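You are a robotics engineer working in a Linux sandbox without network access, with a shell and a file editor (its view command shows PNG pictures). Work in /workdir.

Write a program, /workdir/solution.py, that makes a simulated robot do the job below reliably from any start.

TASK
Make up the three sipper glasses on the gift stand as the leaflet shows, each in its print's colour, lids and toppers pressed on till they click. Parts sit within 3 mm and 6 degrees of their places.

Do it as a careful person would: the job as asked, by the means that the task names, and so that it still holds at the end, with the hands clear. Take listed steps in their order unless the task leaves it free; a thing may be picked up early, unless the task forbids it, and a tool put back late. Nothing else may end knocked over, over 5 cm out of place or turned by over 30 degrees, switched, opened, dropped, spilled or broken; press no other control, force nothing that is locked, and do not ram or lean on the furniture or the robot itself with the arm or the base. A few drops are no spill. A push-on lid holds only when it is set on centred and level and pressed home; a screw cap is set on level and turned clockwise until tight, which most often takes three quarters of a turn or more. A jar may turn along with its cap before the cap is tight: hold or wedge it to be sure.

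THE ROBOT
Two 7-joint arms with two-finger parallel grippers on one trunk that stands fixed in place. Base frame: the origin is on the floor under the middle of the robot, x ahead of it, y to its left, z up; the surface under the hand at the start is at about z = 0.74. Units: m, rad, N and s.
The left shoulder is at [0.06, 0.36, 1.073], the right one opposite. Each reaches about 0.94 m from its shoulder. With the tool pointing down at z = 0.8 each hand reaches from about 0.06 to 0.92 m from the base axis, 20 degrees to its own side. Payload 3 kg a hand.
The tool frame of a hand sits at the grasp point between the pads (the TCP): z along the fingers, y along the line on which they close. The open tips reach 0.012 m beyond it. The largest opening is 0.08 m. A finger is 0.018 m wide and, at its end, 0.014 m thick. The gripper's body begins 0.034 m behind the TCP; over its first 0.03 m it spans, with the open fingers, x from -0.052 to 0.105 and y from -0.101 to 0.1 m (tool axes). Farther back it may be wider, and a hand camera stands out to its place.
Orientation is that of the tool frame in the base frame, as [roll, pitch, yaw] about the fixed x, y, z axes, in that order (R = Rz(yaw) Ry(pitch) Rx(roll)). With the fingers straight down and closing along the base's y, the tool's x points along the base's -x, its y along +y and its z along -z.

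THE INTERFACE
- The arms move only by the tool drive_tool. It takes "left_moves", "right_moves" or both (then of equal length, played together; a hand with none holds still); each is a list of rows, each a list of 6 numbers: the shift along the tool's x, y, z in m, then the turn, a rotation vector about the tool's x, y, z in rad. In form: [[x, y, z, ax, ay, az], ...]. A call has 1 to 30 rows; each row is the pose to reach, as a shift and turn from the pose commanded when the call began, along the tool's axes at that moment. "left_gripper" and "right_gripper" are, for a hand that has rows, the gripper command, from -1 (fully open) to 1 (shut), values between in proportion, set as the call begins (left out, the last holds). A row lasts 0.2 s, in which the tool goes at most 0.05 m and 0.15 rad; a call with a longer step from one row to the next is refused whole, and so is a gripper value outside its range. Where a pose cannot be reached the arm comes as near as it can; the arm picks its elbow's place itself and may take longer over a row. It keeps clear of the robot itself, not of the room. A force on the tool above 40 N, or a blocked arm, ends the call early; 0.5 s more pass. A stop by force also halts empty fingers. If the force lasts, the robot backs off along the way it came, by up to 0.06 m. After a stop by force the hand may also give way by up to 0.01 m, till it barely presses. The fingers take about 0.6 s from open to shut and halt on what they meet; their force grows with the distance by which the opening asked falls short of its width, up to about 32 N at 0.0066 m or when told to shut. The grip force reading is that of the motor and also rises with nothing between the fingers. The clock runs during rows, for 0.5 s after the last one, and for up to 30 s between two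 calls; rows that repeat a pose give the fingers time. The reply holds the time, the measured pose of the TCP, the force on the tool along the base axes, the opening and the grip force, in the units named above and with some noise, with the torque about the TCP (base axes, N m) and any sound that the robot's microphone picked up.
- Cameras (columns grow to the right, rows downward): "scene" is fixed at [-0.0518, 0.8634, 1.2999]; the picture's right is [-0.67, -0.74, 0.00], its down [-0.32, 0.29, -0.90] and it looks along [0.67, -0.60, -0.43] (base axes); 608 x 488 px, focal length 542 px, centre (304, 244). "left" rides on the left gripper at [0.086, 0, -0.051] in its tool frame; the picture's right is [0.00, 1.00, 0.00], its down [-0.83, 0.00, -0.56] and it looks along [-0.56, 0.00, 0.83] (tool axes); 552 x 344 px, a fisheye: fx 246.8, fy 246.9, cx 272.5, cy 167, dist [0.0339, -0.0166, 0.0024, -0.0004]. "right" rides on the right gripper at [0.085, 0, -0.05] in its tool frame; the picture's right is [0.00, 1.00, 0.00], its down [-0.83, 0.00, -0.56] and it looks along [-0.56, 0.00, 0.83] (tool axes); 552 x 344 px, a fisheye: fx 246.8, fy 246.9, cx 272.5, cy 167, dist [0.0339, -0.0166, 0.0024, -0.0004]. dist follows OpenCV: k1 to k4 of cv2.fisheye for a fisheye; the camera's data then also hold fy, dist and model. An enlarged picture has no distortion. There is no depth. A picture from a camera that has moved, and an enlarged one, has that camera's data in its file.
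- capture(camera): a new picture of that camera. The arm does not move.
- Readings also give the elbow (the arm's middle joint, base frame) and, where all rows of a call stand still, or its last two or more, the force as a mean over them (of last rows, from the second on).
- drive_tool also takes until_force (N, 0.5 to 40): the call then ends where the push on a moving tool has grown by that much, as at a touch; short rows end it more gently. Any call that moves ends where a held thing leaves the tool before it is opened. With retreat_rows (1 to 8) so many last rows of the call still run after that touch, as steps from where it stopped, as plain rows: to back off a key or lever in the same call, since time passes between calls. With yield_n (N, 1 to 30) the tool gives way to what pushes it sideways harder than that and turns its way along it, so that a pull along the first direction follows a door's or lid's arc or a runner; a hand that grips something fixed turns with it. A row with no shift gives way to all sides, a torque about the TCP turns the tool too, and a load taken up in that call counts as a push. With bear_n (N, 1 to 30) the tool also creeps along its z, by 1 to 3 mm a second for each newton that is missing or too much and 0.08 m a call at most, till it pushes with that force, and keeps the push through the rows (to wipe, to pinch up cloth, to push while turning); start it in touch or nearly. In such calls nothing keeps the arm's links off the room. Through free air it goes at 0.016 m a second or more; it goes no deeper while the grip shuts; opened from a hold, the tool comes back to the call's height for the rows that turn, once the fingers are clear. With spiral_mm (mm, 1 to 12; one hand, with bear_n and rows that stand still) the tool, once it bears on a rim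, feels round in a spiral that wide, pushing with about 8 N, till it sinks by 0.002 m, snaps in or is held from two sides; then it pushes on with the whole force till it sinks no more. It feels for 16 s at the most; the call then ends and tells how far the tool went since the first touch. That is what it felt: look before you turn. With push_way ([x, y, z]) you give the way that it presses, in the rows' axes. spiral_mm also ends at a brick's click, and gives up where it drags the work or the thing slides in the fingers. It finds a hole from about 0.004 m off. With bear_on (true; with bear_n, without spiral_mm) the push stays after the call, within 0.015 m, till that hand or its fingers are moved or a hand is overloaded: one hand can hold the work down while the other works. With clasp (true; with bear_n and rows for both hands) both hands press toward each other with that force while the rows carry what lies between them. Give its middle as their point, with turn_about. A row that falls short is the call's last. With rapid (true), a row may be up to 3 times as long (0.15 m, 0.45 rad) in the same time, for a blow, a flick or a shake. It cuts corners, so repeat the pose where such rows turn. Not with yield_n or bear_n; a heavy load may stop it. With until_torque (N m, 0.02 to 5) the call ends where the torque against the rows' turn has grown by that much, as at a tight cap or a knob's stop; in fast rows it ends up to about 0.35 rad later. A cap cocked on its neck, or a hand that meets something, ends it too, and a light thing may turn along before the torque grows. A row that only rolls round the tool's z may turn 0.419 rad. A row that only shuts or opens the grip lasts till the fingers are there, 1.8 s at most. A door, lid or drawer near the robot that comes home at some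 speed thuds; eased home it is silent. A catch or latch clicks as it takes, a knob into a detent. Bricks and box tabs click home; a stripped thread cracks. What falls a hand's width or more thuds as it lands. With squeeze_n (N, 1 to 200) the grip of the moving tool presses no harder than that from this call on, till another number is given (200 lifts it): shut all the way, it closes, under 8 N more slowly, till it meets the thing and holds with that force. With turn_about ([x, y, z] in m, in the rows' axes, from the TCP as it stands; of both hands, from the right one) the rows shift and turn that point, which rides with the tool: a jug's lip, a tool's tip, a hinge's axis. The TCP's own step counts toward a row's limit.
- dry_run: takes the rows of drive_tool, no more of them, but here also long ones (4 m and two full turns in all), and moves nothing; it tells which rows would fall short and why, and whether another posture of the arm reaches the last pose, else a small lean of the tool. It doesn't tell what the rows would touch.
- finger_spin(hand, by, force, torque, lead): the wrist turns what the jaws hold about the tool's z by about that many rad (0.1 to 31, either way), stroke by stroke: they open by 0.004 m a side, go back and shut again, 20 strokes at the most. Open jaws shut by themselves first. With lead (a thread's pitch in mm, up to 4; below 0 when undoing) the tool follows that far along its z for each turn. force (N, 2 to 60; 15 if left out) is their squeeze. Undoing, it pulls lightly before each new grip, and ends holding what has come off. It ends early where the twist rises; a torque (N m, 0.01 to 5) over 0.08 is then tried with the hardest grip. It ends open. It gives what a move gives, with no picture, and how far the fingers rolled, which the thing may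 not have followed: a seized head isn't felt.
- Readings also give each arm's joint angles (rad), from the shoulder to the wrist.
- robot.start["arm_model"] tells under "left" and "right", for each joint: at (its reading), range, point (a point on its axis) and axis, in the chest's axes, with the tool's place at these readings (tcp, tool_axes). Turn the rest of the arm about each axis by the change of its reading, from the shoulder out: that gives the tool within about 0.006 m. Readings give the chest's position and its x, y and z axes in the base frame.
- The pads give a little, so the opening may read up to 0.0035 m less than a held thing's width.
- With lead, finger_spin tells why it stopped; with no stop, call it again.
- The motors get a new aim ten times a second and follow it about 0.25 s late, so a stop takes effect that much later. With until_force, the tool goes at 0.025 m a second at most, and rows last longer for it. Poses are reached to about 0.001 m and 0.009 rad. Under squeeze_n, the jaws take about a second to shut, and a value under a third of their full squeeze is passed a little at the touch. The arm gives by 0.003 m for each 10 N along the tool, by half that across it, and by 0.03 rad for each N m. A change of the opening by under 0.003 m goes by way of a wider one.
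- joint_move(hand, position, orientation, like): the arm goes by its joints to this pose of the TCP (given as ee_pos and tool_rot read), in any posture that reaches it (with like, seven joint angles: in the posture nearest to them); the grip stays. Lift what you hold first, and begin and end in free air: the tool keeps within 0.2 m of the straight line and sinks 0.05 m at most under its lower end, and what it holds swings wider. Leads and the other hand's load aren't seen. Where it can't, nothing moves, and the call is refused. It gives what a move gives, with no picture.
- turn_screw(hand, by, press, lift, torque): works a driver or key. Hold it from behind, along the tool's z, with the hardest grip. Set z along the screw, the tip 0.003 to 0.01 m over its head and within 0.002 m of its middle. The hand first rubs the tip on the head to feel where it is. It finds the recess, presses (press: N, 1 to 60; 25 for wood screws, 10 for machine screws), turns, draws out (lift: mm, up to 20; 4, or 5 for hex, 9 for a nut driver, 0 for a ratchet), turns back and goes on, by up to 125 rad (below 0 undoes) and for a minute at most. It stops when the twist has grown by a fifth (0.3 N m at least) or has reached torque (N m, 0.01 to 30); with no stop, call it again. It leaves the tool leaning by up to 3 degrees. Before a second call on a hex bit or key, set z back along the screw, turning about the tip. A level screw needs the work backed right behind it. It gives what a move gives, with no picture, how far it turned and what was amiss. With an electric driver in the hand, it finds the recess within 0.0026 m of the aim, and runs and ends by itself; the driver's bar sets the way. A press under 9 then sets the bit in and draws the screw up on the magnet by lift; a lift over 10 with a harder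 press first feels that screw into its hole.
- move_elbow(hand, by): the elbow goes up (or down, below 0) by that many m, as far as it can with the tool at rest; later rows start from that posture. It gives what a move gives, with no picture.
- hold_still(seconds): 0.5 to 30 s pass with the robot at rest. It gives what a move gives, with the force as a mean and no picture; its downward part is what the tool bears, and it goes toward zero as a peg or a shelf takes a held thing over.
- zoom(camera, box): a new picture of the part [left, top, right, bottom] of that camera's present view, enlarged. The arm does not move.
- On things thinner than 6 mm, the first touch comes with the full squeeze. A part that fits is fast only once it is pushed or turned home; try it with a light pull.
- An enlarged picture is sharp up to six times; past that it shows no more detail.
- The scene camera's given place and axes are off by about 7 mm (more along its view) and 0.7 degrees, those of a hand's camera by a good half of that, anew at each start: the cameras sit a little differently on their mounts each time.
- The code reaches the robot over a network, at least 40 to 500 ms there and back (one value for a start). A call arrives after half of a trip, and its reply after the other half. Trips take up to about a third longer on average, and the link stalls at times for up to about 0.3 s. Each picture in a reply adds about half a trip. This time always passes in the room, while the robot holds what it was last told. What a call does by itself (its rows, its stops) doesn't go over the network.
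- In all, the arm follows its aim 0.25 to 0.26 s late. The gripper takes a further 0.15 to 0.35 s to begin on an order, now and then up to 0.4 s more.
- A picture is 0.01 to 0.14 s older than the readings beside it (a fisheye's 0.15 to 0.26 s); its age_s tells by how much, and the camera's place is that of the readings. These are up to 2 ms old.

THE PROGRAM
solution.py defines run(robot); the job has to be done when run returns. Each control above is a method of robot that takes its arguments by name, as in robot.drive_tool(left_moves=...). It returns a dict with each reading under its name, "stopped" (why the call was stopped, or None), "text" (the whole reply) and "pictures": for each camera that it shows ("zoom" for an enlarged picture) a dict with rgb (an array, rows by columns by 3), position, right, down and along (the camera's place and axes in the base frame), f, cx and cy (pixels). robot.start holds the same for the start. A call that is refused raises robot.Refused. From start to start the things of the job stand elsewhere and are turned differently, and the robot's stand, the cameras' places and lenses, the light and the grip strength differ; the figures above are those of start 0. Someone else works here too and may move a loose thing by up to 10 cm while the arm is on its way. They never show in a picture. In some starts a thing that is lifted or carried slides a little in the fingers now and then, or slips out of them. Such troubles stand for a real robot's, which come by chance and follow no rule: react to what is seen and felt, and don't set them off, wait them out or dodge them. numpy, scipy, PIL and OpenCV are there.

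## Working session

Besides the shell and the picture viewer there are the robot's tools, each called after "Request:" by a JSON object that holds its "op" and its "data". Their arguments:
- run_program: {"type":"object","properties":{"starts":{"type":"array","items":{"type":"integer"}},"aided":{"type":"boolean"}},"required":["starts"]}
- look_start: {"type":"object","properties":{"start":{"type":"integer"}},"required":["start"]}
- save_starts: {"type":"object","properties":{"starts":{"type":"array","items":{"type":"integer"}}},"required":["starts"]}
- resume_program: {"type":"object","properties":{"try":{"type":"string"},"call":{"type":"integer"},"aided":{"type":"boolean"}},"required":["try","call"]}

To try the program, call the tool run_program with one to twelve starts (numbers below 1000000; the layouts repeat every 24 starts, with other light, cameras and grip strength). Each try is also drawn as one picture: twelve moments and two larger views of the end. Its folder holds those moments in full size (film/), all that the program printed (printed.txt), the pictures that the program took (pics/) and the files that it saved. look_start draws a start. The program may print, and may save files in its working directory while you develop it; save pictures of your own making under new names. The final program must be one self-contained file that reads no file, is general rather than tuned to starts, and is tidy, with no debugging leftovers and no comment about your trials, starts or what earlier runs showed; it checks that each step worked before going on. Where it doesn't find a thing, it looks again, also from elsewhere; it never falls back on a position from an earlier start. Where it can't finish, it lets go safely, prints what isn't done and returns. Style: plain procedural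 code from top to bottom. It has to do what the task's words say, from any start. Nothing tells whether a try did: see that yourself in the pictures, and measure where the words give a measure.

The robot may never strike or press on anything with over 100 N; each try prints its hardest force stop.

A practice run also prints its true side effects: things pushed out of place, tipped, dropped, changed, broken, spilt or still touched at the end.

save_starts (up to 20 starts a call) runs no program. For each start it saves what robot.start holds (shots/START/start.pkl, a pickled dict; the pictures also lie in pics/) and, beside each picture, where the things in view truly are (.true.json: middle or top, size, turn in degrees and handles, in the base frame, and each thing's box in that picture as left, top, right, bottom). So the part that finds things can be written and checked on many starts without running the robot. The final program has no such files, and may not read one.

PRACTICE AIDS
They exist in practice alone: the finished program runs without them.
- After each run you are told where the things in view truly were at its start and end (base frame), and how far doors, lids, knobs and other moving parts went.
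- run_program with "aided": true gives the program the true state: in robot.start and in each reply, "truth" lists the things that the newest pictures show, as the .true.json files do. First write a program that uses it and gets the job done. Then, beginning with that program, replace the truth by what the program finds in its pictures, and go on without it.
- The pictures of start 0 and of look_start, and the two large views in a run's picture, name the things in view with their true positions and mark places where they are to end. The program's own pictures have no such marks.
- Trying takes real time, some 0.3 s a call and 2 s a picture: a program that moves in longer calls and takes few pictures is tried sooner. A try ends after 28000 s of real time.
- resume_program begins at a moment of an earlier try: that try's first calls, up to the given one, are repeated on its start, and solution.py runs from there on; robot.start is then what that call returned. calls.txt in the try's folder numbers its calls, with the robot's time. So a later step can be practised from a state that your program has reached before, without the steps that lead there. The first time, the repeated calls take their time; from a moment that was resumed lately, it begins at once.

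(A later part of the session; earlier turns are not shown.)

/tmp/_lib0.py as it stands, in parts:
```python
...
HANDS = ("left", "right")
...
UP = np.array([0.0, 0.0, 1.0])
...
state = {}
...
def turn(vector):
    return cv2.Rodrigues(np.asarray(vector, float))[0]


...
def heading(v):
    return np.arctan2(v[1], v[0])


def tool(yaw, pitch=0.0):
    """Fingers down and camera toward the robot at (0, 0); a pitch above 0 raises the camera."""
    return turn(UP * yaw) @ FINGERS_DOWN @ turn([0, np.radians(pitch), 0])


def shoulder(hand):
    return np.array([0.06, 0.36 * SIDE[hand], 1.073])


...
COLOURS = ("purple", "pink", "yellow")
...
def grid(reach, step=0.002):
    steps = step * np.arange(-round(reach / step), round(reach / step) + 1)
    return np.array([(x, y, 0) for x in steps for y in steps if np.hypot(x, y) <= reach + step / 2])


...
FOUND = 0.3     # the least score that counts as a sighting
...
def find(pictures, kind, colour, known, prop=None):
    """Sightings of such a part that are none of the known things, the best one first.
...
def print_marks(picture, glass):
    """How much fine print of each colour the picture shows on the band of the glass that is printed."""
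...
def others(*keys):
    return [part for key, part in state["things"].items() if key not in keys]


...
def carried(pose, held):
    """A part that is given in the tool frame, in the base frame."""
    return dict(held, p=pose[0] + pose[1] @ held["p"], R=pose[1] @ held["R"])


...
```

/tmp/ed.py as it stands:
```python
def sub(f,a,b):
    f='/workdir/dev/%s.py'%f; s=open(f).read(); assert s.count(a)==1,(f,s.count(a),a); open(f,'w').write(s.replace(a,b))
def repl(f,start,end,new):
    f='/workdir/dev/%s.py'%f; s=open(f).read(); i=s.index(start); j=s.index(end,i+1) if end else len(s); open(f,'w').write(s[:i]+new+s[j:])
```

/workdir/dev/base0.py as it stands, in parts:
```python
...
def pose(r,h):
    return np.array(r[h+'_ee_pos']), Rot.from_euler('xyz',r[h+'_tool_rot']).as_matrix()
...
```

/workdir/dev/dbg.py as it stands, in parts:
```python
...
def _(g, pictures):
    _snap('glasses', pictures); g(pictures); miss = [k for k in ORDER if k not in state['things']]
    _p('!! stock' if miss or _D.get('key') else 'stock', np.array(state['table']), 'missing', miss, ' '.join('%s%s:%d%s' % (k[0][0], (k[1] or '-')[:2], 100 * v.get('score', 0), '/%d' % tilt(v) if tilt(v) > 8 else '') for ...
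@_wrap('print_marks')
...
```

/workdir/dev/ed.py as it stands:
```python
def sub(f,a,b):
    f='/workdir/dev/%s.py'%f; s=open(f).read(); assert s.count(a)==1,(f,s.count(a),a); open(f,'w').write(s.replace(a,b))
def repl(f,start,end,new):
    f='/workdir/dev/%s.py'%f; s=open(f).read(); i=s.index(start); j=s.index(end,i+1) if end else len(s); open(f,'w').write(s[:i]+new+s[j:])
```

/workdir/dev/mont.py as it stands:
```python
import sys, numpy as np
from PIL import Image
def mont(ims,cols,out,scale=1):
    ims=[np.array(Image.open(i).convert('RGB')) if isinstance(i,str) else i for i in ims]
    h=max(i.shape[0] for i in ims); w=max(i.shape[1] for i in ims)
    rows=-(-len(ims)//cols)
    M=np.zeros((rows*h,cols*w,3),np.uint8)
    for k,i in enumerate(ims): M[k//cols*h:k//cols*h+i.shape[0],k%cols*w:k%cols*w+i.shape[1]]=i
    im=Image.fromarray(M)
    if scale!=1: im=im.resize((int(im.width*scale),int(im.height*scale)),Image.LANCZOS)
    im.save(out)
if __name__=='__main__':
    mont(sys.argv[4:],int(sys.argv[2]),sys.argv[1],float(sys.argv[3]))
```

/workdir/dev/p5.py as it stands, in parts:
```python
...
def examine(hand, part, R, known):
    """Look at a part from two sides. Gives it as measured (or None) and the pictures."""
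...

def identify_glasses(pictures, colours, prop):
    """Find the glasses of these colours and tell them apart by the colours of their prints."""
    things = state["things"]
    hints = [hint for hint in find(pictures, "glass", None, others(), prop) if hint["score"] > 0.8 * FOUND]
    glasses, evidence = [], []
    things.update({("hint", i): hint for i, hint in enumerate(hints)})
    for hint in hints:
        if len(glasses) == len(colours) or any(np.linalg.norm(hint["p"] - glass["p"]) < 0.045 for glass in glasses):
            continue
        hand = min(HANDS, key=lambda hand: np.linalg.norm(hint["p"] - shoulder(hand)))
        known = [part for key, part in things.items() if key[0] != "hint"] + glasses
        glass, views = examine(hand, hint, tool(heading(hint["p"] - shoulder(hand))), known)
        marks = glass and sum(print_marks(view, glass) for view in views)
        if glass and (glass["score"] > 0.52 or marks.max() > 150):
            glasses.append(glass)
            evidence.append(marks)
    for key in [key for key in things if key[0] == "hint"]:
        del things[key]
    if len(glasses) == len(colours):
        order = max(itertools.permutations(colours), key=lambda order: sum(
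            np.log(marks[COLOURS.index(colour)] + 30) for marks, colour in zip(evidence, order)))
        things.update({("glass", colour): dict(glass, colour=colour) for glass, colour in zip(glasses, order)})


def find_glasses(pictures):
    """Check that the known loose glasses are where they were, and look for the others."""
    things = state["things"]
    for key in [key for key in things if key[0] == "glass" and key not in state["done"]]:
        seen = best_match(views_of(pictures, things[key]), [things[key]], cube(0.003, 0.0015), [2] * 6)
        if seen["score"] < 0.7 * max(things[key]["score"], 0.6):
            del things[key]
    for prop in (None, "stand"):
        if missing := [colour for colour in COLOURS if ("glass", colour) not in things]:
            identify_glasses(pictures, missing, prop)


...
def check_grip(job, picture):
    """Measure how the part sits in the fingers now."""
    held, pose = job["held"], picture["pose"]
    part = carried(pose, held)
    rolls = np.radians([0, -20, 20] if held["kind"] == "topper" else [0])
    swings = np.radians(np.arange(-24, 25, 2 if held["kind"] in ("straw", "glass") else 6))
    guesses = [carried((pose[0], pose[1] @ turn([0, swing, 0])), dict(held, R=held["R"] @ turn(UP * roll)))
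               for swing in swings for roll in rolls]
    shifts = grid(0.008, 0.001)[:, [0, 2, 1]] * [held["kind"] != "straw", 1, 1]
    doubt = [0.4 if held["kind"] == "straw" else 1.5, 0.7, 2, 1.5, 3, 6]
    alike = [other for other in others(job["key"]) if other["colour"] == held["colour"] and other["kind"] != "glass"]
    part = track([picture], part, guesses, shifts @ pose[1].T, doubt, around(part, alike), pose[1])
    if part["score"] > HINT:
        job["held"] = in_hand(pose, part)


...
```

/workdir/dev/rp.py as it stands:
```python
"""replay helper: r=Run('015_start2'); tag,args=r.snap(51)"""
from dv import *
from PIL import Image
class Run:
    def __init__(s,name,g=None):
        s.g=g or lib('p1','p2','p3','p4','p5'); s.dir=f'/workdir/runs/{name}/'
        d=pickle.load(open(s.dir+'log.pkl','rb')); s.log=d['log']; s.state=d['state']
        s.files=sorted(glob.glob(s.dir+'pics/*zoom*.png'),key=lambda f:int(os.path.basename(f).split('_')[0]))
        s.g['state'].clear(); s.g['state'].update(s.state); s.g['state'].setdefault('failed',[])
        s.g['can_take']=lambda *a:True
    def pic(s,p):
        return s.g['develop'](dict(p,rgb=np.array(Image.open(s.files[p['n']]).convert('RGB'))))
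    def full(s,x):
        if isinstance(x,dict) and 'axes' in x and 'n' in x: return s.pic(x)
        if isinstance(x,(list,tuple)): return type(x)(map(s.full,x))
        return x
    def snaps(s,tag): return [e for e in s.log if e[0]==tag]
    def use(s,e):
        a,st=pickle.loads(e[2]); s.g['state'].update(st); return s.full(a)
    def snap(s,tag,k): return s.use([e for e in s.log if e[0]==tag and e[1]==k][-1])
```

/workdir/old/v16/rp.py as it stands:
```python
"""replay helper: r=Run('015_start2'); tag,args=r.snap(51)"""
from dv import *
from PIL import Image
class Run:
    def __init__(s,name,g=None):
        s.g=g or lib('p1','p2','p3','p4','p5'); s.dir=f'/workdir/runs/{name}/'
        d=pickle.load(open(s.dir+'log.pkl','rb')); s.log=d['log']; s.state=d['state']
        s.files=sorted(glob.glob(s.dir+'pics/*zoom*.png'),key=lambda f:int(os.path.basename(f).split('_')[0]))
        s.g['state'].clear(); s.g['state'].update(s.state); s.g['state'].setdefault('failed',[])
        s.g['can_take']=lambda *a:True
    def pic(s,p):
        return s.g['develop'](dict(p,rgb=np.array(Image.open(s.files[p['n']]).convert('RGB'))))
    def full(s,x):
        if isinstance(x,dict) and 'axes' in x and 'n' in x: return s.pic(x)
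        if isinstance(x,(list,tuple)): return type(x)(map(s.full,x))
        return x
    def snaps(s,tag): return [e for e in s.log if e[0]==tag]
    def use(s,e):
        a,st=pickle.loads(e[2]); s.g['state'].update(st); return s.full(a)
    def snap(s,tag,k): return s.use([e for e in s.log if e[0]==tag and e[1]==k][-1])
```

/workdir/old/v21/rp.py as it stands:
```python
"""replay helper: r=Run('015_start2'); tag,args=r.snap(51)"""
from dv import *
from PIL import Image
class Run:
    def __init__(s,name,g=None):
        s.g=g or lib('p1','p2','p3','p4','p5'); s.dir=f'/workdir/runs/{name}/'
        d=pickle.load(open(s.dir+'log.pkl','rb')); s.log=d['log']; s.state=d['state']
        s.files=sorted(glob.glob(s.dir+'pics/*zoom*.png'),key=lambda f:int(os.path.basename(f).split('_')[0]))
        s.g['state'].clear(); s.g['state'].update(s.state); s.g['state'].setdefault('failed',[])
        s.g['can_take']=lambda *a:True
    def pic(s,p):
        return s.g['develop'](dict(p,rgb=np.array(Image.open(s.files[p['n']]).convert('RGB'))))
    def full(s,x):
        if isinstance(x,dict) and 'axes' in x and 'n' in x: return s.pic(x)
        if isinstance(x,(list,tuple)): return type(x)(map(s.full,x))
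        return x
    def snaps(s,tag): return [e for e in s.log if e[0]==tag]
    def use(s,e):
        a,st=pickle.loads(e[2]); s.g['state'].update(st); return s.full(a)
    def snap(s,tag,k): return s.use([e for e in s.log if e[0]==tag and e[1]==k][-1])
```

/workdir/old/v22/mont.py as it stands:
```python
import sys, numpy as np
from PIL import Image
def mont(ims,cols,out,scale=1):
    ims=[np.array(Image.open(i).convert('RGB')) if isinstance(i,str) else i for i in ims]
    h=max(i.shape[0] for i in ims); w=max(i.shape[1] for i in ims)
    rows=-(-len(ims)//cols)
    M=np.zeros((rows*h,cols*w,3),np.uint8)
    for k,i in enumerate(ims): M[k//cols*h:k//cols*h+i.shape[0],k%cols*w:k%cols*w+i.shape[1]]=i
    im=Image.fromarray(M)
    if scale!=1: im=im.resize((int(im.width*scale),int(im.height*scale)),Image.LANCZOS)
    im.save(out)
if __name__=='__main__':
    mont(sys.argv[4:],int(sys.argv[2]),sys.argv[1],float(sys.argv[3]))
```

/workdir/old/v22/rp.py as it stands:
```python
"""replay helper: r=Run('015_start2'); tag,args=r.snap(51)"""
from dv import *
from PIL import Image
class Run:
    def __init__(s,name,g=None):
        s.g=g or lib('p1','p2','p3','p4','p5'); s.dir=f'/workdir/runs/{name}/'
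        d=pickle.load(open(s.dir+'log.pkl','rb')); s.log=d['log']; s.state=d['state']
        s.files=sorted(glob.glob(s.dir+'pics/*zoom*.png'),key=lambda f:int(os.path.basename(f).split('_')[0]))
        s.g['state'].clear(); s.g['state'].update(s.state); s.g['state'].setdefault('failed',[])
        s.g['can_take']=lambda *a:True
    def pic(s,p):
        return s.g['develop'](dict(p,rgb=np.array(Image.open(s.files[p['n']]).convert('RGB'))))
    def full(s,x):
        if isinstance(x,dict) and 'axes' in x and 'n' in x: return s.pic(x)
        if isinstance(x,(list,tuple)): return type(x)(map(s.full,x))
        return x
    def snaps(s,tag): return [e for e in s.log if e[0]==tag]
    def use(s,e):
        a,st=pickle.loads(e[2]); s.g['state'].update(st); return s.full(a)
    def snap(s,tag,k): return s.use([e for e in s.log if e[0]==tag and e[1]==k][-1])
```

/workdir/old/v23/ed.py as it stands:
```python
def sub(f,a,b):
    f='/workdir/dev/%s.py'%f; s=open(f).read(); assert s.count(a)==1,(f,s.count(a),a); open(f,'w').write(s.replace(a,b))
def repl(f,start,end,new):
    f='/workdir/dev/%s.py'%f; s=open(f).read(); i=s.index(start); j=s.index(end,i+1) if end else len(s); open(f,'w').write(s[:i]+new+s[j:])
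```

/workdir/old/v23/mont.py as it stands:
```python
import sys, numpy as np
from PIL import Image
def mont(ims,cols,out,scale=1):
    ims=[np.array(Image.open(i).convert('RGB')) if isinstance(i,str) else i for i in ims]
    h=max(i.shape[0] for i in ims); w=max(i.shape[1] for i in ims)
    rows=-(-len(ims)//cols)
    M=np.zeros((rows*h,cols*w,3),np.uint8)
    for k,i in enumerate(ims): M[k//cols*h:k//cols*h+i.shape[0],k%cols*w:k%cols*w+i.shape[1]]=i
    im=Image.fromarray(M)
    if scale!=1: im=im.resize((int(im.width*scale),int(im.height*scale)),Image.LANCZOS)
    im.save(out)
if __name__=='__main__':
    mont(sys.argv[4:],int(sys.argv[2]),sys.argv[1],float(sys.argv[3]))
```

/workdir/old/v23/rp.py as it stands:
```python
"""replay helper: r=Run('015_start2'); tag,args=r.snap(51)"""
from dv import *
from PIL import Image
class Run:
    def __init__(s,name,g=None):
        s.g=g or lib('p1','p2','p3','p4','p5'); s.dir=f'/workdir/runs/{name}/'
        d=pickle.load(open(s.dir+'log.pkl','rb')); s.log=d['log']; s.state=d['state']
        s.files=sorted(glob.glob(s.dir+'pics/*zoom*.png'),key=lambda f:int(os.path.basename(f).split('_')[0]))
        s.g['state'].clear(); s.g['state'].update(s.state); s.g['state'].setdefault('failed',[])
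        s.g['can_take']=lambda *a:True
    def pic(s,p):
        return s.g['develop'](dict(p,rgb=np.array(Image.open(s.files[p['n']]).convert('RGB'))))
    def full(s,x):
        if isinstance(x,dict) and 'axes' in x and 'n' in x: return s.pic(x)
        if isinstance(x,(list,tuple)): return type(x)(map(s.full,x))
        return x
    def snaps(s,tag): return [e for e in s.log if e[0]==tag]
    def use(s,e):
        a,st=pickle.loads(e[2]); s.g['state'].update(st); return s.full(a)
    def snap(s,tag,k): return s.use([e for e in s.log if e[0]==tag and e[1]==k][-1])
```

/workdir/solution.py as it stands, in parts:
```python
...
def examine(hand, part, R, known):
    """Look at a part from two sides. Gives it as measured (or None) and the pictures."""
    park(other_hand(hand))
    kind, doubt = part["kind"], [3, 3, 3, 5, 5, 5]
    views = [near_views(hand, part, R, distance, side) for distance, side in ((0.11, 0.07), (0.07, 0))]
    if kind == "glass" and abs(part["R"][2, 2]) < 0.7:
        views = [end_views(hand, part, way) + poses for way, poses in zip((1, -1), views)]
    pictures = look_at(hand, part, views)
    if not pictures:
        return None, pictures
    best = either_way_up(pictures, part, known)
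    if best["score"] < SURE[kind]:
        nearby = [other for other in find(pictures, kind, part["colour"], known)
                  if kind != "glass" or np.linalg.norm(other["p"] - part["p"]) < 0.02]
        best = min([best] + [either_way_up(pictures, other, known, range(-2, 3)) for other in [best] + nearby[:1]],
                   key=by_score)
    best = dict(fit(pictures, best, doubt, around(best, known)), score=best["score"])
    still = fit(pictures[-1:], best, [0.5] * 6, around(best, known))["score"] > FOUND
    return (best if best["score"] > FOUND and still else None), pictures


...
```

```bash
cd /workdir; cat > /tmp/e1.py <<'E'
from ed import *
sub('p5','''    held, pose = job["held"], picture["pose"]
    part = carried(pose, held)
    rolls = np.radians([0, -20, 20] if held["kind"] == "topper" else [0])
    swings = np.radians(np.arange(-24, 25, 2 if held["kind"] in ("straw", "glass") else 6))
    guesses = [carried((pose[0], pose[1] @ turn([0, swing, 0])), dict(held, R=held["R"] @ turn(UP * roll)))
               for swing in swings for roll in rolls]
    shifts = grid(0.008, 0.001)[:, [0, 2, 1]] * [held["kind"] != "straw", 1, 1]
    doubt = [0.4 if held["kind"] == "straw" else 1.5, 0.7, 2, 1.5, 3, 6]
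    alike = [other for other in others(job["key"]) if other["colour"] == held["colour"] and other["kind"] != "glass"]
''','''    held, pose, (kind, colour) = job["held"], picture["pose"], job["key"]
    part = carried(pose, held)
    cants = np.radians(range(-12, 13, 3) if kind == "glass" else [0])
    swings = np.radians(range(-24, 25, 2 if kind in ("straw", "glass") else 6))
    rolls = np.radians([0, -20, 20] if kind == "topper" else [0])
    guesses = [carried((pose[0], pose[1] @ turn([cant, swing, 0])), dict(held, R=held["R"] @ turn(UP * roll)))
               for cant, swing, roll in itertools.product(cants, swings, rolls)]
    shifts = grid(0.016 if kind == "glass" else 0.008, 0.001)[:, [0, 2, 1]] * [kind != "straw", 1, 1]
    doubt = [0.4 if kind == "straw" else 1.5, 0.7, 2, 1.5, 3, 6]
    alike = [other for other in others(job["key"]) if other["colour"] == colour and other["kind"] != "glass"]
''')
E
./py /tmp/e1.py
cat > /tmp/t2.py <<'E'
from rp import *
import time,sys
from multiprocessing import Pool
def one(name):
    out=[]
    try: r=Run(name)
    except Exception as e: return [f'{name} {e}']
    g=r.g
    for e in r.snaps('grip'):
        a,_=pickle.loads(e[2])
        if a[1]['kind']!='glass': continue
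        pic,held,new=r.use(e)
        job=dict(held=held,key=('glass',held['colour']))
        t=time.time(); g['check_grip'](job,pic); h=job['held']
        d=np.linalg.norm(h['p']-new['p'])*1000; an=g['angle'](h['R'][:,2],new['R'][:,2])
        out.append((d>0.7 or an>0.7, f"{name} d{e[1]} old {new['score']:.2f} new {h['score']:.2f} d {d:.1f} an {an:.1f} {(h['p']*1000).round(1)} {h['R'][:,2].round(2)} t{time.time()-t:.1f}"))
    return out
names=[os.path.basename(d) for d in sorted(glob.glob('/workdir/runs/02[45]_start*')) if '38' not in d]
with Pool(4) as p:
    res=sum(p.map(one,names),[])
print(len(res))
for x in res:
    if x[0]: print(x[1] if x[0] in (True,False) else x)
E
nproc; timeout 560 ./py /tmp/t2.py
```

```text
2
143
025_start57 d43 old 0.44 new 0.45 d 1.6 an 2.1 [26.  -0.3 12.3] [-0.96  0.01 -0.29] t2.2
025_start57 d59 old 0.55 new 0.63 d 3.3 an 2.9 [27.2 -0.8 17.5] [-0.89  0.03 -0.46] t0.9
025_start58 d25 old 0.28 new 0.64 d 17.8 an 20.4 [ 5.3  6.4 41.6] [-0.08 -0.19 -0.98] t1.4
025_start58 d27 old 0.30 new 0.84 d 17.4 an 19.0 [ 5.1  6.  41.3] [-0.06 -0.18 -0.98] t1.2
025_start58 d29 old 0.29 new 0.65 d 16.5 an 19.5 [ 4.5  6.6 41.8] [-0.08 -0.19 -0.98] t1.1
025_start58 d31 old 0.26 new 0.52 d 17.3 an 20.3 [ 7.4  5.6 40.2] [-0.11 -0.18 -0.98] t1.1
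025_start58 d33 old 0.36 new 0.81 d 5.2 an 5.1 [ 6.6  6.2 41.7] [-0.09 -0.17 -0.98] t1.1
025_start58 d35 old 0.39 new 0.81 d 3.3 an 4.6 [ 6.1  5.6 41.8] [-0.09 -0.17 -0.98] t1.1
025_start58 d37 old 0.38 new 0.84 d 2.1 an 3.6 [ 6.3  5.9 41.7] [-0.09 -0.17 -0.98] t1.1
025_start58 d39 old 0.49 new 0.51 d 5.7 an 2.5 [ 1.5  7.  44.4] [-0.08 -0.17 -0.98] t1.1
```

```bash
cd /workdir; cat > /tmp/e2.py <<'E'
from ed import *
repl('p5','def identify_glasses','def find_glasses','''def identify_glasses(pictures, colours, prop):
    """Find the glasses of these colours. They go by numbers till all are there; then their prints tell them apart."""
    things = state["things"]
    hints = [hint for hint in find(pictures, "glass", None, others(), prop) if hint["score"] > 0.8 * FOUND]
    glasses = [things.pop(key) for key in list(things) if key[0] == "glass" and key[1] not in COLOURS]
    things.update({("hint", i): hint for i, hint in enumerate(hints + glasses)})
    for hint in hints:
        if len(glasses) >= len(colours) or any(np.linalg.norm(hint["p"] - glass["p"]) < 0.045 for glass in glasses):
            continue
        hand = min(HANDS, key=lambda hand: np.linalg.norm(hint["p"] - shoulder(hand)))
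        known = [part for key, part in things.items() if key[0] != "hint"] + glasses
        glass, views = examine(hand, hint, tool(heading(hint["p"] - shoulder(hand))), known)
        marks = glass and sum(print_marks(view, glass) for view in views)
        if glass and (glass["score"] > 0.45 or marks.max() > 150):
            glasses.append(dict(glass, marks=marks))
    for key in [key for key in things if key[0] == "hint"]:
        del things[key]
    names = range(len(glasses))
    if len(glasses) == len(colours):
        names = max(itertools.permutations(colours), key=lambda order: sum(
            np.log(glass["marks"][COLOURS.index(colour)] + 30) for glass, colour in zip(glasses, order)))
    things.update({("glass", name): dict(glass, colour=name) for glass, name in zip(glasses, names)})


''')
E
./py /tmp/e2.py; grep -n "def identify_glasses" -A 42 dev/p5.py | tail -22; grep -h -B2 -A0 "marks" runs/02[345]_start*/log.txt | grep examine | grep -oE "sc[0-9]+ tilt[0-9]+" | sort | uniq -c | sort -k2 | head -24;  sed -n 1,45p runs/025_start57/log.txt | cut -c1-150
```

```text
213-    things.update({("glass", name): dict(glass, colour=name) for glass, name in zip(glasses, names)})
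214-
215-
216-def find_glasses(pictures):
217-    """Check that the known loose glasses are where they were, and look for the others."""
218-    things = state["things"]
219-    for key in [key for key in things if key[0] == "glass" and key not in state["done"]]:
220-        seen = best_match(views_of(pictures, things[key]), [things[key]], cube(0.003, 0.0015), [2] * 6)
221-        if seen["score"] < 0.7 * max(things[key]["score"], 0.6):
222-            del things[key]
223-    for prop in (None, "stand"):
224-        if missing := [colour for colour in COLOURS if ("glass", colour) not in things]:
225-            identify_glasses(pictures, missing, prop)
226-
227-
228-def all_found():
229-    return all(key in state["things"] for key in ORDER + [STAND])
230-
231-
232-def look_around():
233-    """Survey the table and take stock, from other places again if something is missing. True if nothing is."""
234-    for shift in (0, 0.06, 0.12, 0.03):
      1 sc34 tilt113
      1 sc40 tilt117
      1 sc49 tilt91
      1 sc50 tilt90
      2 sc51 tilt90
      2 sc52 tilt90
      1 sc53 tilt90
      1 sc54 tilt179
      1 sc56 tilt179
      3 sc56 tilt90
      1 sc57 tilt179
      1 sc57 tilt90
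      1 sc58 tilt179
      2 sc59 tilt179
      1 sc59 tilt89
      1 sc59 tilt90
      1 sc60 tilt0
      1 sc60 tilt179
      2 sc60 tilt90
      1 sc61 tilt179
      2 sc62 tilt90
      2 sc63 tilt0
      1 sc64 tilt0
      1 sc64 tilt89
layout None /workdir/runs/025_start57 {}
 270  100 mount left True [ 2.1 -2.4  7.6] [-0.23  0.25  0.27] n 8 res [0.2 0.7 1.5] pur lid sc61 tilt0.5 at [0.519 0.17  0.749] [0.52 0.16 0.76]
 373  140 mount right True [0.4 0.9 9.8] [-0.25  0.27 -0.18] n 8 res [0.2 0.9 4.6] yel lid sc60 tilt2.3 at [ 0.659 -0.128  0.757] [ 0.65 -0.13  0.77]
 499  184   examine left - glass sc81 tilt0.1 at [0.437 0.189 0.783] moved 1.1 d001
 499  184    marks [ 12. 202.  20.]
 499  184    marks [ 13. 195.  18.]
 525  192   examine left - glass sc51 tilt90.5 at [0.588 0.535 0.765] moved 1.0 d002
 525  192    marks [ 0.  0. 90.]
 525  192    marks [ 4.  0. 46.]
 559  205 !! examine left None  d003
 695  244   examine left - glass sc84 tilt0.1 at [0.437 0.189 0.783] moved 0.8 d004
 695  244    marks [ 11. 196.  26.]
 695  244    marks [ 14. 204.  13.]
 733  260 !! examine right None  d005
 779  279 !! examine left None  d006
 814  289   examine left - glass sc52 tilt90.4 at [0.589 0.535 0.765] moved 1.4 d007
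 814  289    marks [  0.   0. 104.]
 814  289    marks [ 5.  0. 66.]
 861  308 !! examine right None  d008
 894  319 !! examine right None  d009
 933  331 !! examine right None  d010
 933  331 !! stock [ 0.398  1.088 -0.554  0.582] missing [('glass', 'purple'), ('glass', 'pink'), ('glass', 'yellow')] s-:67 lpu:64 lpi:64 lye:71 bpu:
1154  415   examine left - glass sc63 tilt0.2 at [0.437 0.189 0.782] moved 0.8 d011
1154  415    marks [  9. 213.  24.]
1154  415    marks [  8. 209.  12.]
1184  424   examine left - glass sc57 tilt90.4 at [0.489 0.529 0.765] moved 2.5 d012
1184  424    marks [41.  0. 32.]
1184  424    marks [15.  0. 34.]
1208  431   examine left - glass sc50 tilt90.4 at [0.589 0.535 0.765] moved 3.6 d013
1208  431    marks [ 1.  0. 97.]
1208  431    marks [ 4.  2. 35.]
1336  470 !! examine left - glass sc60 tilt0.1 at [0.437 0.189 0.783] moved 17.4 d014
1336  470    marks [ 27. 295.  16.]
1336  470    marks [  9. 161. 253.]
1366  483   examine left - glass sc53 tilt90.3 at [0.589 0.535 0.765] moved 5.5 d015
1366  483    marks [ 14.   0. 102.]
1366  483    marks [ 2.  1. 52.]
1389  490   examine left - glass sc49 tilt91.0 at [0.49  0.53  0.765] moved 3.3 d016
1389  490    marks [41.  0. 27.]
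1389  490    marks [ 9.  0. 36.]
1434  508 !! examine right None  d017
1458  519   examine right - glass sc40 tilt117.9 at [ 0.533 -0.363  0.78 ] moved 6.2 d018
1458  519    marks [0. 0. 0.]
1458  519    marks [0. 0. 0.]
1488  531 !! examine right None  d019
```

```bash
cd /workdir; cat > /tmp/e3.py <<'E'
from ed import *
sub('p5','if len(glasses) >= len(colours) or','if len(glasses) == len(colours) or')
sub('dbg',"(k[1] or '-')[:2]","str(k[1] or '-')[:2]")
E
./py /tmp/e3.py
cat > /tmp/t3.py <<'E'
from rp import *
r=Run('025_start57'); g=r.g
for k in (3,5,6,8,9,10,17,18,19):
    pics,part,known,res=r.snap('examine',k)
    out=g['find'](pics,'glass',None,known)
    print(k,part['p'].round(3),round(part['score'],2),[(o['p'].round(3),round(o['score'],2),round(g['tilt'](o))) for o in out[:2]])
    for o in out[:1]:
        b=g['either_way_up'](pics,o,known,range(-2,3)); print('    ',b['p'].round(3),round(b['score'],2),b['R'][:,2].round(2))
E
timeout 560 ./py /tmp/t3.py
```

```text
3 [0.505 0.514 0.784] 0.47 [(array([0.489, 0.529, 0.764]), np.float64(0.54), 90), (array([0.489, 0.529, 0.764]), np.float64(0.54), 90)]
     [0.489 0.529 0.764] 0.57 [ 0.1   0.99 -0.01]
5 [ 0.443 -0.115  0.768] 0.57 [(array([ 0.403, -0.146,  0.775]), np.float64(0.28), 90)]
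     [ 0.401 -0.145  0.779] 0.55 [0.04 1.   0.  ]
6 [0.512 0.533 0.777] 0.45 [(array([0.49 , 0.529, 0.764]), np.float64(0.58), 90), (array([0.49 , 0.529, 0.764]), np.float64(0.53), 90)]
     [0.49  0.529 0.764] 0.57 [ 0.1   1.   -0.01]
8 [ 0.606 -0.29   0.772] 0.39 [(array([ 0.611, -0.358,  0.787]), np.float64(0.12), 2)]
     [ 0.605 -0.358  0.787] 0.19 [0.02 0.04 1.  ]
9 [ 0.737 -0.258  0.783] 0.3 [(array([ 0.704, -0.223,  0.766]), np.float64(0.12), 93), (array([ 0.823, -0.259,  0.791]), np.float64(0.12), 1)]
     [ 0.708 -0.216  0.769] 0.13 [-0.13 -0.98 -0.12]
10 [ 0.661 -0.157  0.768] 0.25 [(array([ 0.66 , -0.202,  0.769]), np.float64(0.15), 90)]
     [ 0.663 -0.198  0.767] 0.16 [ 0.07  1.   -0.01]
17 [ 0.729 -0.3    0.796] 0.52 [(array([ 0.702, -0.288,  0.765]), np.float64(0.14), 89)]
     [ 0.696 -0.287  0.766] 0.21 [ 0.06  0.99 -0.12]
18 [ 0.53  -0.361  0.785] 0.4 []
19 [ 0.48  -0.155  0.781] 0.32 [(array([ 0.441, -0.174,  0.775]), np.float64(0.19), 90), (array([ 0.456, -0.174,  0.772]), np.float64(0.14), 92)]
     [ 0.447 -0.173  0.773] 0.41 [-0.02 -0.99 -0.14]
```

```bash
cd /workdir; cat > /tmp/t4.py <<'E'
from rp import *
from multiprocessing import Pool
def one(name):
    out=[]
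    try: r=Run(name)
    except Exception as e: return []
    g=r.g
    for e in r.snaps('examine'):
        a,_=pickle.loads(e[2])
        if a[1]['kind']!='glass' or a[1]['colour'] is not None or not a[0]: continue
        pics,part,known,res=r.use(e)
        if res is not None:
            m=sum(g['print_marks'](p,res) for p in pics)
            out.append(f"{name} d{e[1]} RES hint {part['score']:.2f} sc {res['score']:.2f} tilt {g['tilt'](res):.0f} z {res['p'][2]:.3f} sum {m.sum():.0f} max {m.max():.0f}")
        else:
            for o in g['find'](pics,'glass',None,known)[:1]:
                b=g['either_way_up'](pics,o,known,range(-2,3)); m=sum(g['print_marks'](p,b) for p in pics)
                out.append(f"{name} d{e[1]} none hint {part['score']:.2f} sc {b['score']:.2f} tilt {g['tilt'](b):.0f} z {b['p'][2]:.3f} sum {m.sum():.0f} max {m.max():.0f} dist {np.linalg.norm(b['p']-part['p']):.3f}")
    return out
names=[os.path.basename(d) for d in sorted(glob.glob('/workdir/runs/02[345]_start*'))]
with Pool(2) as p:
    res=sum(p.map(one,names,1),[])
open('/tmp/gl.txt','w').write('\n'.join(res)+'\n')
E
timeout 570 ./py /tmp/t4.py; wc -l /tmp/gl.txt; awk '$3=="none" || $7<0.66 || $13<200' /tmp/gl.txt
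```

```text
121 /tmp/gl.txt
023_start12 d3 RES hint 0.59 sc 0.61 tilt 90 z 0.764 sum 34 max 17
023_start14 d3 RES hint 0.54 sc 0.61 tilt 91 z 0.765 sum 345 max 314
023_start17 d3 RES hint 0.46 sc 0.69 tilt 90 z 0.766 sum 185 max 144
023_start19 d3 RES hint 0.53 sc 0.62 tilt 90 z 0.765 sum 111 max 62
024_start21 d3 RES hint 0.55 sc 0.65 tilt 90 z 0.765 sum 195 max 138
024_start36 d3 RES hint 0.62 sc 0.63 tilt 90 z 0.765 sum 91 max 45
024_start36 d20 none hint 0.28 sc 0.86 tilt 86 z 0.774 sum 0 max 0 dist 0.157
024_start36 d21 RES hint 0.51 sc 0.35 tilt 114 z 0.782 sum 382 max 267
024_start38 d3 RES hint 0.51 sc 0.59 tilt 90 z 0.764 sum 86 max 79
024_start38 d58 RES hint 0.64 sc 0.57 tilt 180 z 0.782 sum 109 max 103
024_start38 d59 RES hint 0.63 sc 0.61 tilt 180 z 0.782 sum 111 max 106
024_start38 d60 RES hint 0.63 sc 0.59 tilt 179 z 0.783 sum 126 max 111
024_start38 d61 RES hint 0.65 sc 0.60 tilt 180 z 0.782 sum 120 max 110
024_start38 d62 RES hint 0.60 sc 0.56 tilt 179 z 0.783 sum 91 max 86
024_start38 d63 RES hint 0.63 sc 0.62 tilt 180 z 0.782 sum 127 max 118
024_start38 d64 RES hint 0.65 sc 0.54 tilt 180 z 0.783 sum 109 max 105
024_start38 d65 RES hint 0.66 sc 0.59 tilt 179 z 0.782 sum 112 max 109
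024_start39 d3 none hint 0.69 sc 0.63 tilt 0 z 0.783 sum 285 max 244 dist 0.021
024_start39 d6 RES hint 0.70 sc 0.65 tilt 0 z 0.783 sum 317 max 295
024_start43 d3 RES hint 0.55 sc 0.56 tilt 90 z 0.766 sum 68 max 43
025_start53 d1 RES hint 0.85 sc 0.64 tilt 0 z 0.791 sum 985 max 583
025_start53 d3 RES hint 0.52 sc 0.59 tilt 90 z 0.765 sum 262 max 163
025_start55 d3 RES hint 0.40 sc 0.65 tilt 90 z 0.764 sum 292 max 276
025_start57 d2 RES hint 0.48 sc 0.51 tilt 90 z 0.765 sum 140 max 136
025_start57 d3 none hint 0.47 sc 0.57 tilt 90 z 0.764 sum 680 max 668 dist 0.030
025_start57 d5 none hint 0.57 sc 0.55 tilt 90 z 0.779 sum 55 max 55 dist 0.053
025_start57 d6 none hint 0.45 sc 0.57 tilt 91 z 0.764 sum 749 max 720 dist 0.026
025_start57 d7 RES hint 0.44 sc 0.53 tilt 90 z 0.765 sum 177 max 171
025_start57 d8 none hint 0.39 sc 0.19 tilt 3 z 0.787 sum 1 max 1 dist 0.070
025_start57 d9 none hint 0.30 sc 0.13 tilt 97 z 0.769 sum 24 max 24 dist 0.053
025_start57 d10 none hint 0.25 sc 0.16 tilt 91 z 0.767 sum 2 max 2 dist 0.041
025_start57 d11 RES hint 0.65 sc 0.63 tilt 0 z 0.782 sum 475 max 423
025_start57 d12 RES hint 0.54 sc 0.57 tilt 90 z 0.765 sum 123 max 66
025_start57 d13 RES hint 0.51 sc 0.51 tilt 90 z 0.765 sum 140 max 132
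025_start57 d14 RES hint 0.62 sc 0.60 tilt 0 z 0.783 sum 761 max 456
025_start57 d15 RES hint 0.59 sc 0.54 tilt 90 z 0.765 sum 171 max 154
025_start57 d16 RES hint 0.55 sc 0.50 tilt 91 z 0.765 sum 113 max 62
025_start57 d17 none hint 0.52 sc 0.21 tilt 97 z 0.766 sum 7 max 7 dist 0.047
025_start57 d18 RES hint 0.40 sc 0.40 tilt 118 z 0.780 sum 0 max 0
025_start57 d19 none hint 0.32 sc 0.41 tilt 98 z 0.773 sum 20 max 20 dist 0.039
025_start57 d21 RES hint 0.51 sc 0.56 tilt 90 z 0.765 sum 240 max 156
025_start57 d22 RES hint 0.49 sc 0.51 tilt 90 z 0.765 sum 152 max 147
025_start57 d25 RES hint 0.54 sc 0.56 tilt 90 z 0.764 sum 93 max 52
025_start57 d26 RES hint 0.52 sc 0.52 tilt 90 z 0.765 sum 149 max 145
```

```bash
cd /workdir; cat > /tmp/e4.py <<'E'
from ed import *
sub('p5','''        if glass and (glass["score"] > 0.45 or marks.max() > 150):''','''        if glass and glass["score"] + marks.sum() / 1000 > 0.55:''')
sub('p5','''np.linalg.norm(other["p"] - part["p"]) < 0.02]''','''np.linalg.norm(other["p"] - part["p"]) < (0.02 if part["colour"] else 0.035)]''')
E
./py /tmp/e4.py; ./mk; python3 dev/lint.py; awk 'length>120' solution.py; grep -n "identify\|find_glasses\|look_around" dev/kin.py; sed -n 1,200p runs/025_start48/log.txt | grep -n -B4 -A10 "pick failed" | cut -c1-170
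```

```text
1741 solution.py
unused {'run'}
unused local park {None}
unused local find_stand {'row'}
long [] lines 1741
126-2375  932   PUSH ('topper', 'purple') True 0.0 [-0.8  0.9  0.8] snap
127-2388  937   sits True pur topper sc59 tilt0.4 at [0.611 0.267 0.892] off [-0.6  0.6  1.1]
128-2400  942 PICK ('topper', 'pink') 
129-2450  964   examine left pin topper sc52 tilt70.4 at [ 0.498 -0.142  0.752] moved 1.1 d066
130:2476  980 !! pick failed ('topper', 'pink') left 44/-32 > 8/39 rest0 gap 0.037 off [ 0.1 -5.7 18. ] held [11.4  0.  29. ]
131-2573 1022 !! stock [ 0.398  1.088 -0.51   0.682] missing [] s-:66 tpi:44/69 tye:53/8
132-2596 1039 PICK ('topper', 'pink') 
133-2656 1064   examine left pin topper sc58 tilt70.1 at [ 0.497 -0.142  0.752] moved 1.4 d067
134-2687 1082   picked ('topper', 'pink') left 45/-23 > 6/30 rest19 gap 0.0252 off [ 0.2 -0.8  0.4] held [ 0.7  0.  15.5]
135-2703 1089 !! grip pin topper sc57 tilt15.8 at [0.509 0.408 0.791] shift [ 1.2 -0.6 -0.4] turn 5.3 d068
136-2716 1093   grip pin topper sc56 tilt19.4 at [0.51  0.41  0.777] shift [ 0.2 -0.3 -0.4] turn 0.6 d069
137-2724 1097 !  set down ('topper', 'pink') True tilt 19 [0.2 0.5 1.2]
138-2739 1105 PICK ('topper', 'pink') 
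139-2762 1117   examine left pin topper sc64 tilt0.3 at [0.513 0.409 0.759] moved 3.7 d070
140-2779 1130   picked ('topper', 'pink') left -7/0 > -13/0 ('straw', 'pink') gap 0.0257 off [ 0.6 -1.   0.1] held [0.6 0.  5.1]
```

```bash
cd /workdir; cat > /tmp/t5.py <<'E'
from rp import *
r=Run('025_start48'); g=r.g
for e in r.snaps('job'):
    (job,),st=pickle.loads(e[2])
    if job['key']==('topper','pink'):
        g['state'].update(st)
        pose=job['pose']; print(e[1],pose[0].round(3),pose[1].round(2).tolist())
        for up in (0,0.018):
            P=g['backed'](pose,up)
            for k,t in g['state']['things'].items():
                d=g['box_distances'](P,g['hand_boxes'](0.037),g['surface'](t))
                if d.min()<0.02: print('  ',up,k,t['p'].round(3),(d*1000).round(0))
E
./py /tmp/t5.py; grep -n "" runs/025_start48/calls.txt | awk -F: '$0 ~ /97[0-9]\./ {print}' | cut -c1-220 | head -12; python3 dev/mont.py /tmp/m.png 1 0.8 runs/025_start48/d066*
```

```text
67 [ 0.493 -0.142  0.764] [[-0.87, 0.02, 0.5], [0.13, 0.97, 0.2], [-0.48, 0.24, -0.84]]
   0 ('topper', 'pink') [ 0.498 -0.142  0.752] [ 8. 19. 29.  2. 15. 25. 32. 58. 52. 87. 75. 98.]
   0 ('topper', 'yellow') [ 0.515 -0.186  0.758] [ 49.  57.  63.   6.   3.  11.  28.  54.  44. 101.  83.  94.]
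   0.018 ('topper', 'pink') [ 0.498 -0.142  0.752] [ 13.  30.  40.   9.  27.  37.  48.  74.  70.  93.  87. 114.]
   0.018 ('topper', 'yellow') [ 0.515 -0.186  0.758] [ 48.  60.  68.   3.  16.  26.  44.  70.  62. 102.  93. 110.]
68 [ 0.493 -0.142  0.767] [[-0.94, 0.02, 0.34], [0.1, 0.97, 0.22], [-0.32, 0.24, -0.92]]
   0 ('topper', 'pink') [ 0.497 -0.142  0.752] [  8.  22.  31.   2.  17.  26.  34.  60.  54.  90.  76. 100.]
   0 ('topper', 'yellow') [ 0.515 -0.187  0.758] [ 50.  58.  64.   6.   3.  11.  27.  53.  45. 100.  84.  93.]
   0.018 ('topper', 'pink') [ 0.497 -0.142  0.752] [ 15.  33.  43.  10.  29.  40.  52.  78.  72.  97.  91. 118.]
   0.018 ('topper', 'yellow') [ 0.515 -0.187  0.758] [ 50.  62.  70.   5.  19.  27.  45.  71.  63. 105.  96. 111.]
71 [0.513 0.409 0.764] [[-1.0, 0.03, 0.0], [0.03, 1.0, -0.0], [-0.0, -0.0, -1.0]]
   0 ('topper', 'pink') [0.513 0.409 0.759] [ 6. 14. 22.  6. 14. 22. 30. 56. 45. 77. 68. 96.]
   0.018 ('topper', 'pink') [0.513 0.409 0.759] [  7.  25.  36.   7.  25.  36.  48.  74.  63.  89.  86. 114.]
612:612 971.1 s drive_tool
613:613 972.6 s move_elbow
614:614 974.0 s drive_tool
615:615 975.5 s drive_tool
616:616 979.0 s drive_tool
```

View /tmp/m.png

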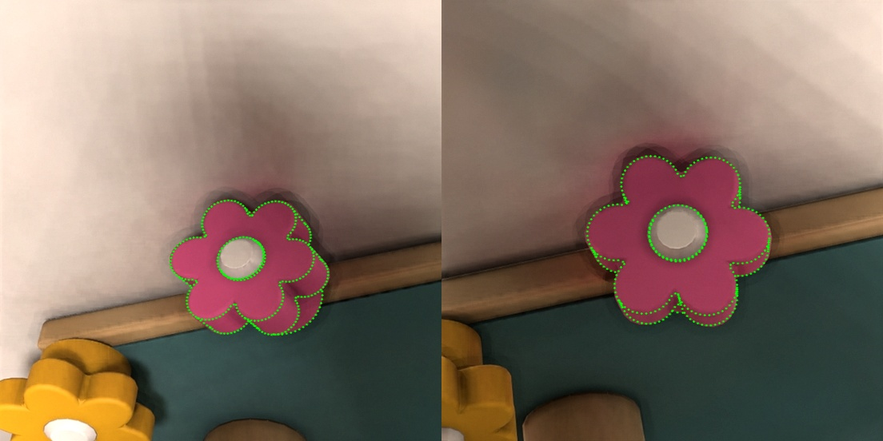

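```bash
cd /workdir; timeout 200 ./py dev/kin.py 5 3 2>&1 | tail -4 | cut -c1-200; mkdir -p old/v26; cp dev/p?.py dev/dbg.py old/v26/; ./mk dbg
```

```text
ok   5 L5 26s sv1 glasspu t90 l-4/22>44/9 R90|glasspu t90 l40/41>-126/-50|topperye t88 r-156/-21>-41/50 R19  
ok   6 L6 23s sv1 lidpu t0 l17/30>29/29 R0  
ok   7 L7 20s sv1 glassye t89 l-70/43>76/-50|topperpi t3 r-10/-19>7/-19 R0|topperye t0 r-3/0>-22/0 R0  
good 3 of 3
1901 solution.py
```

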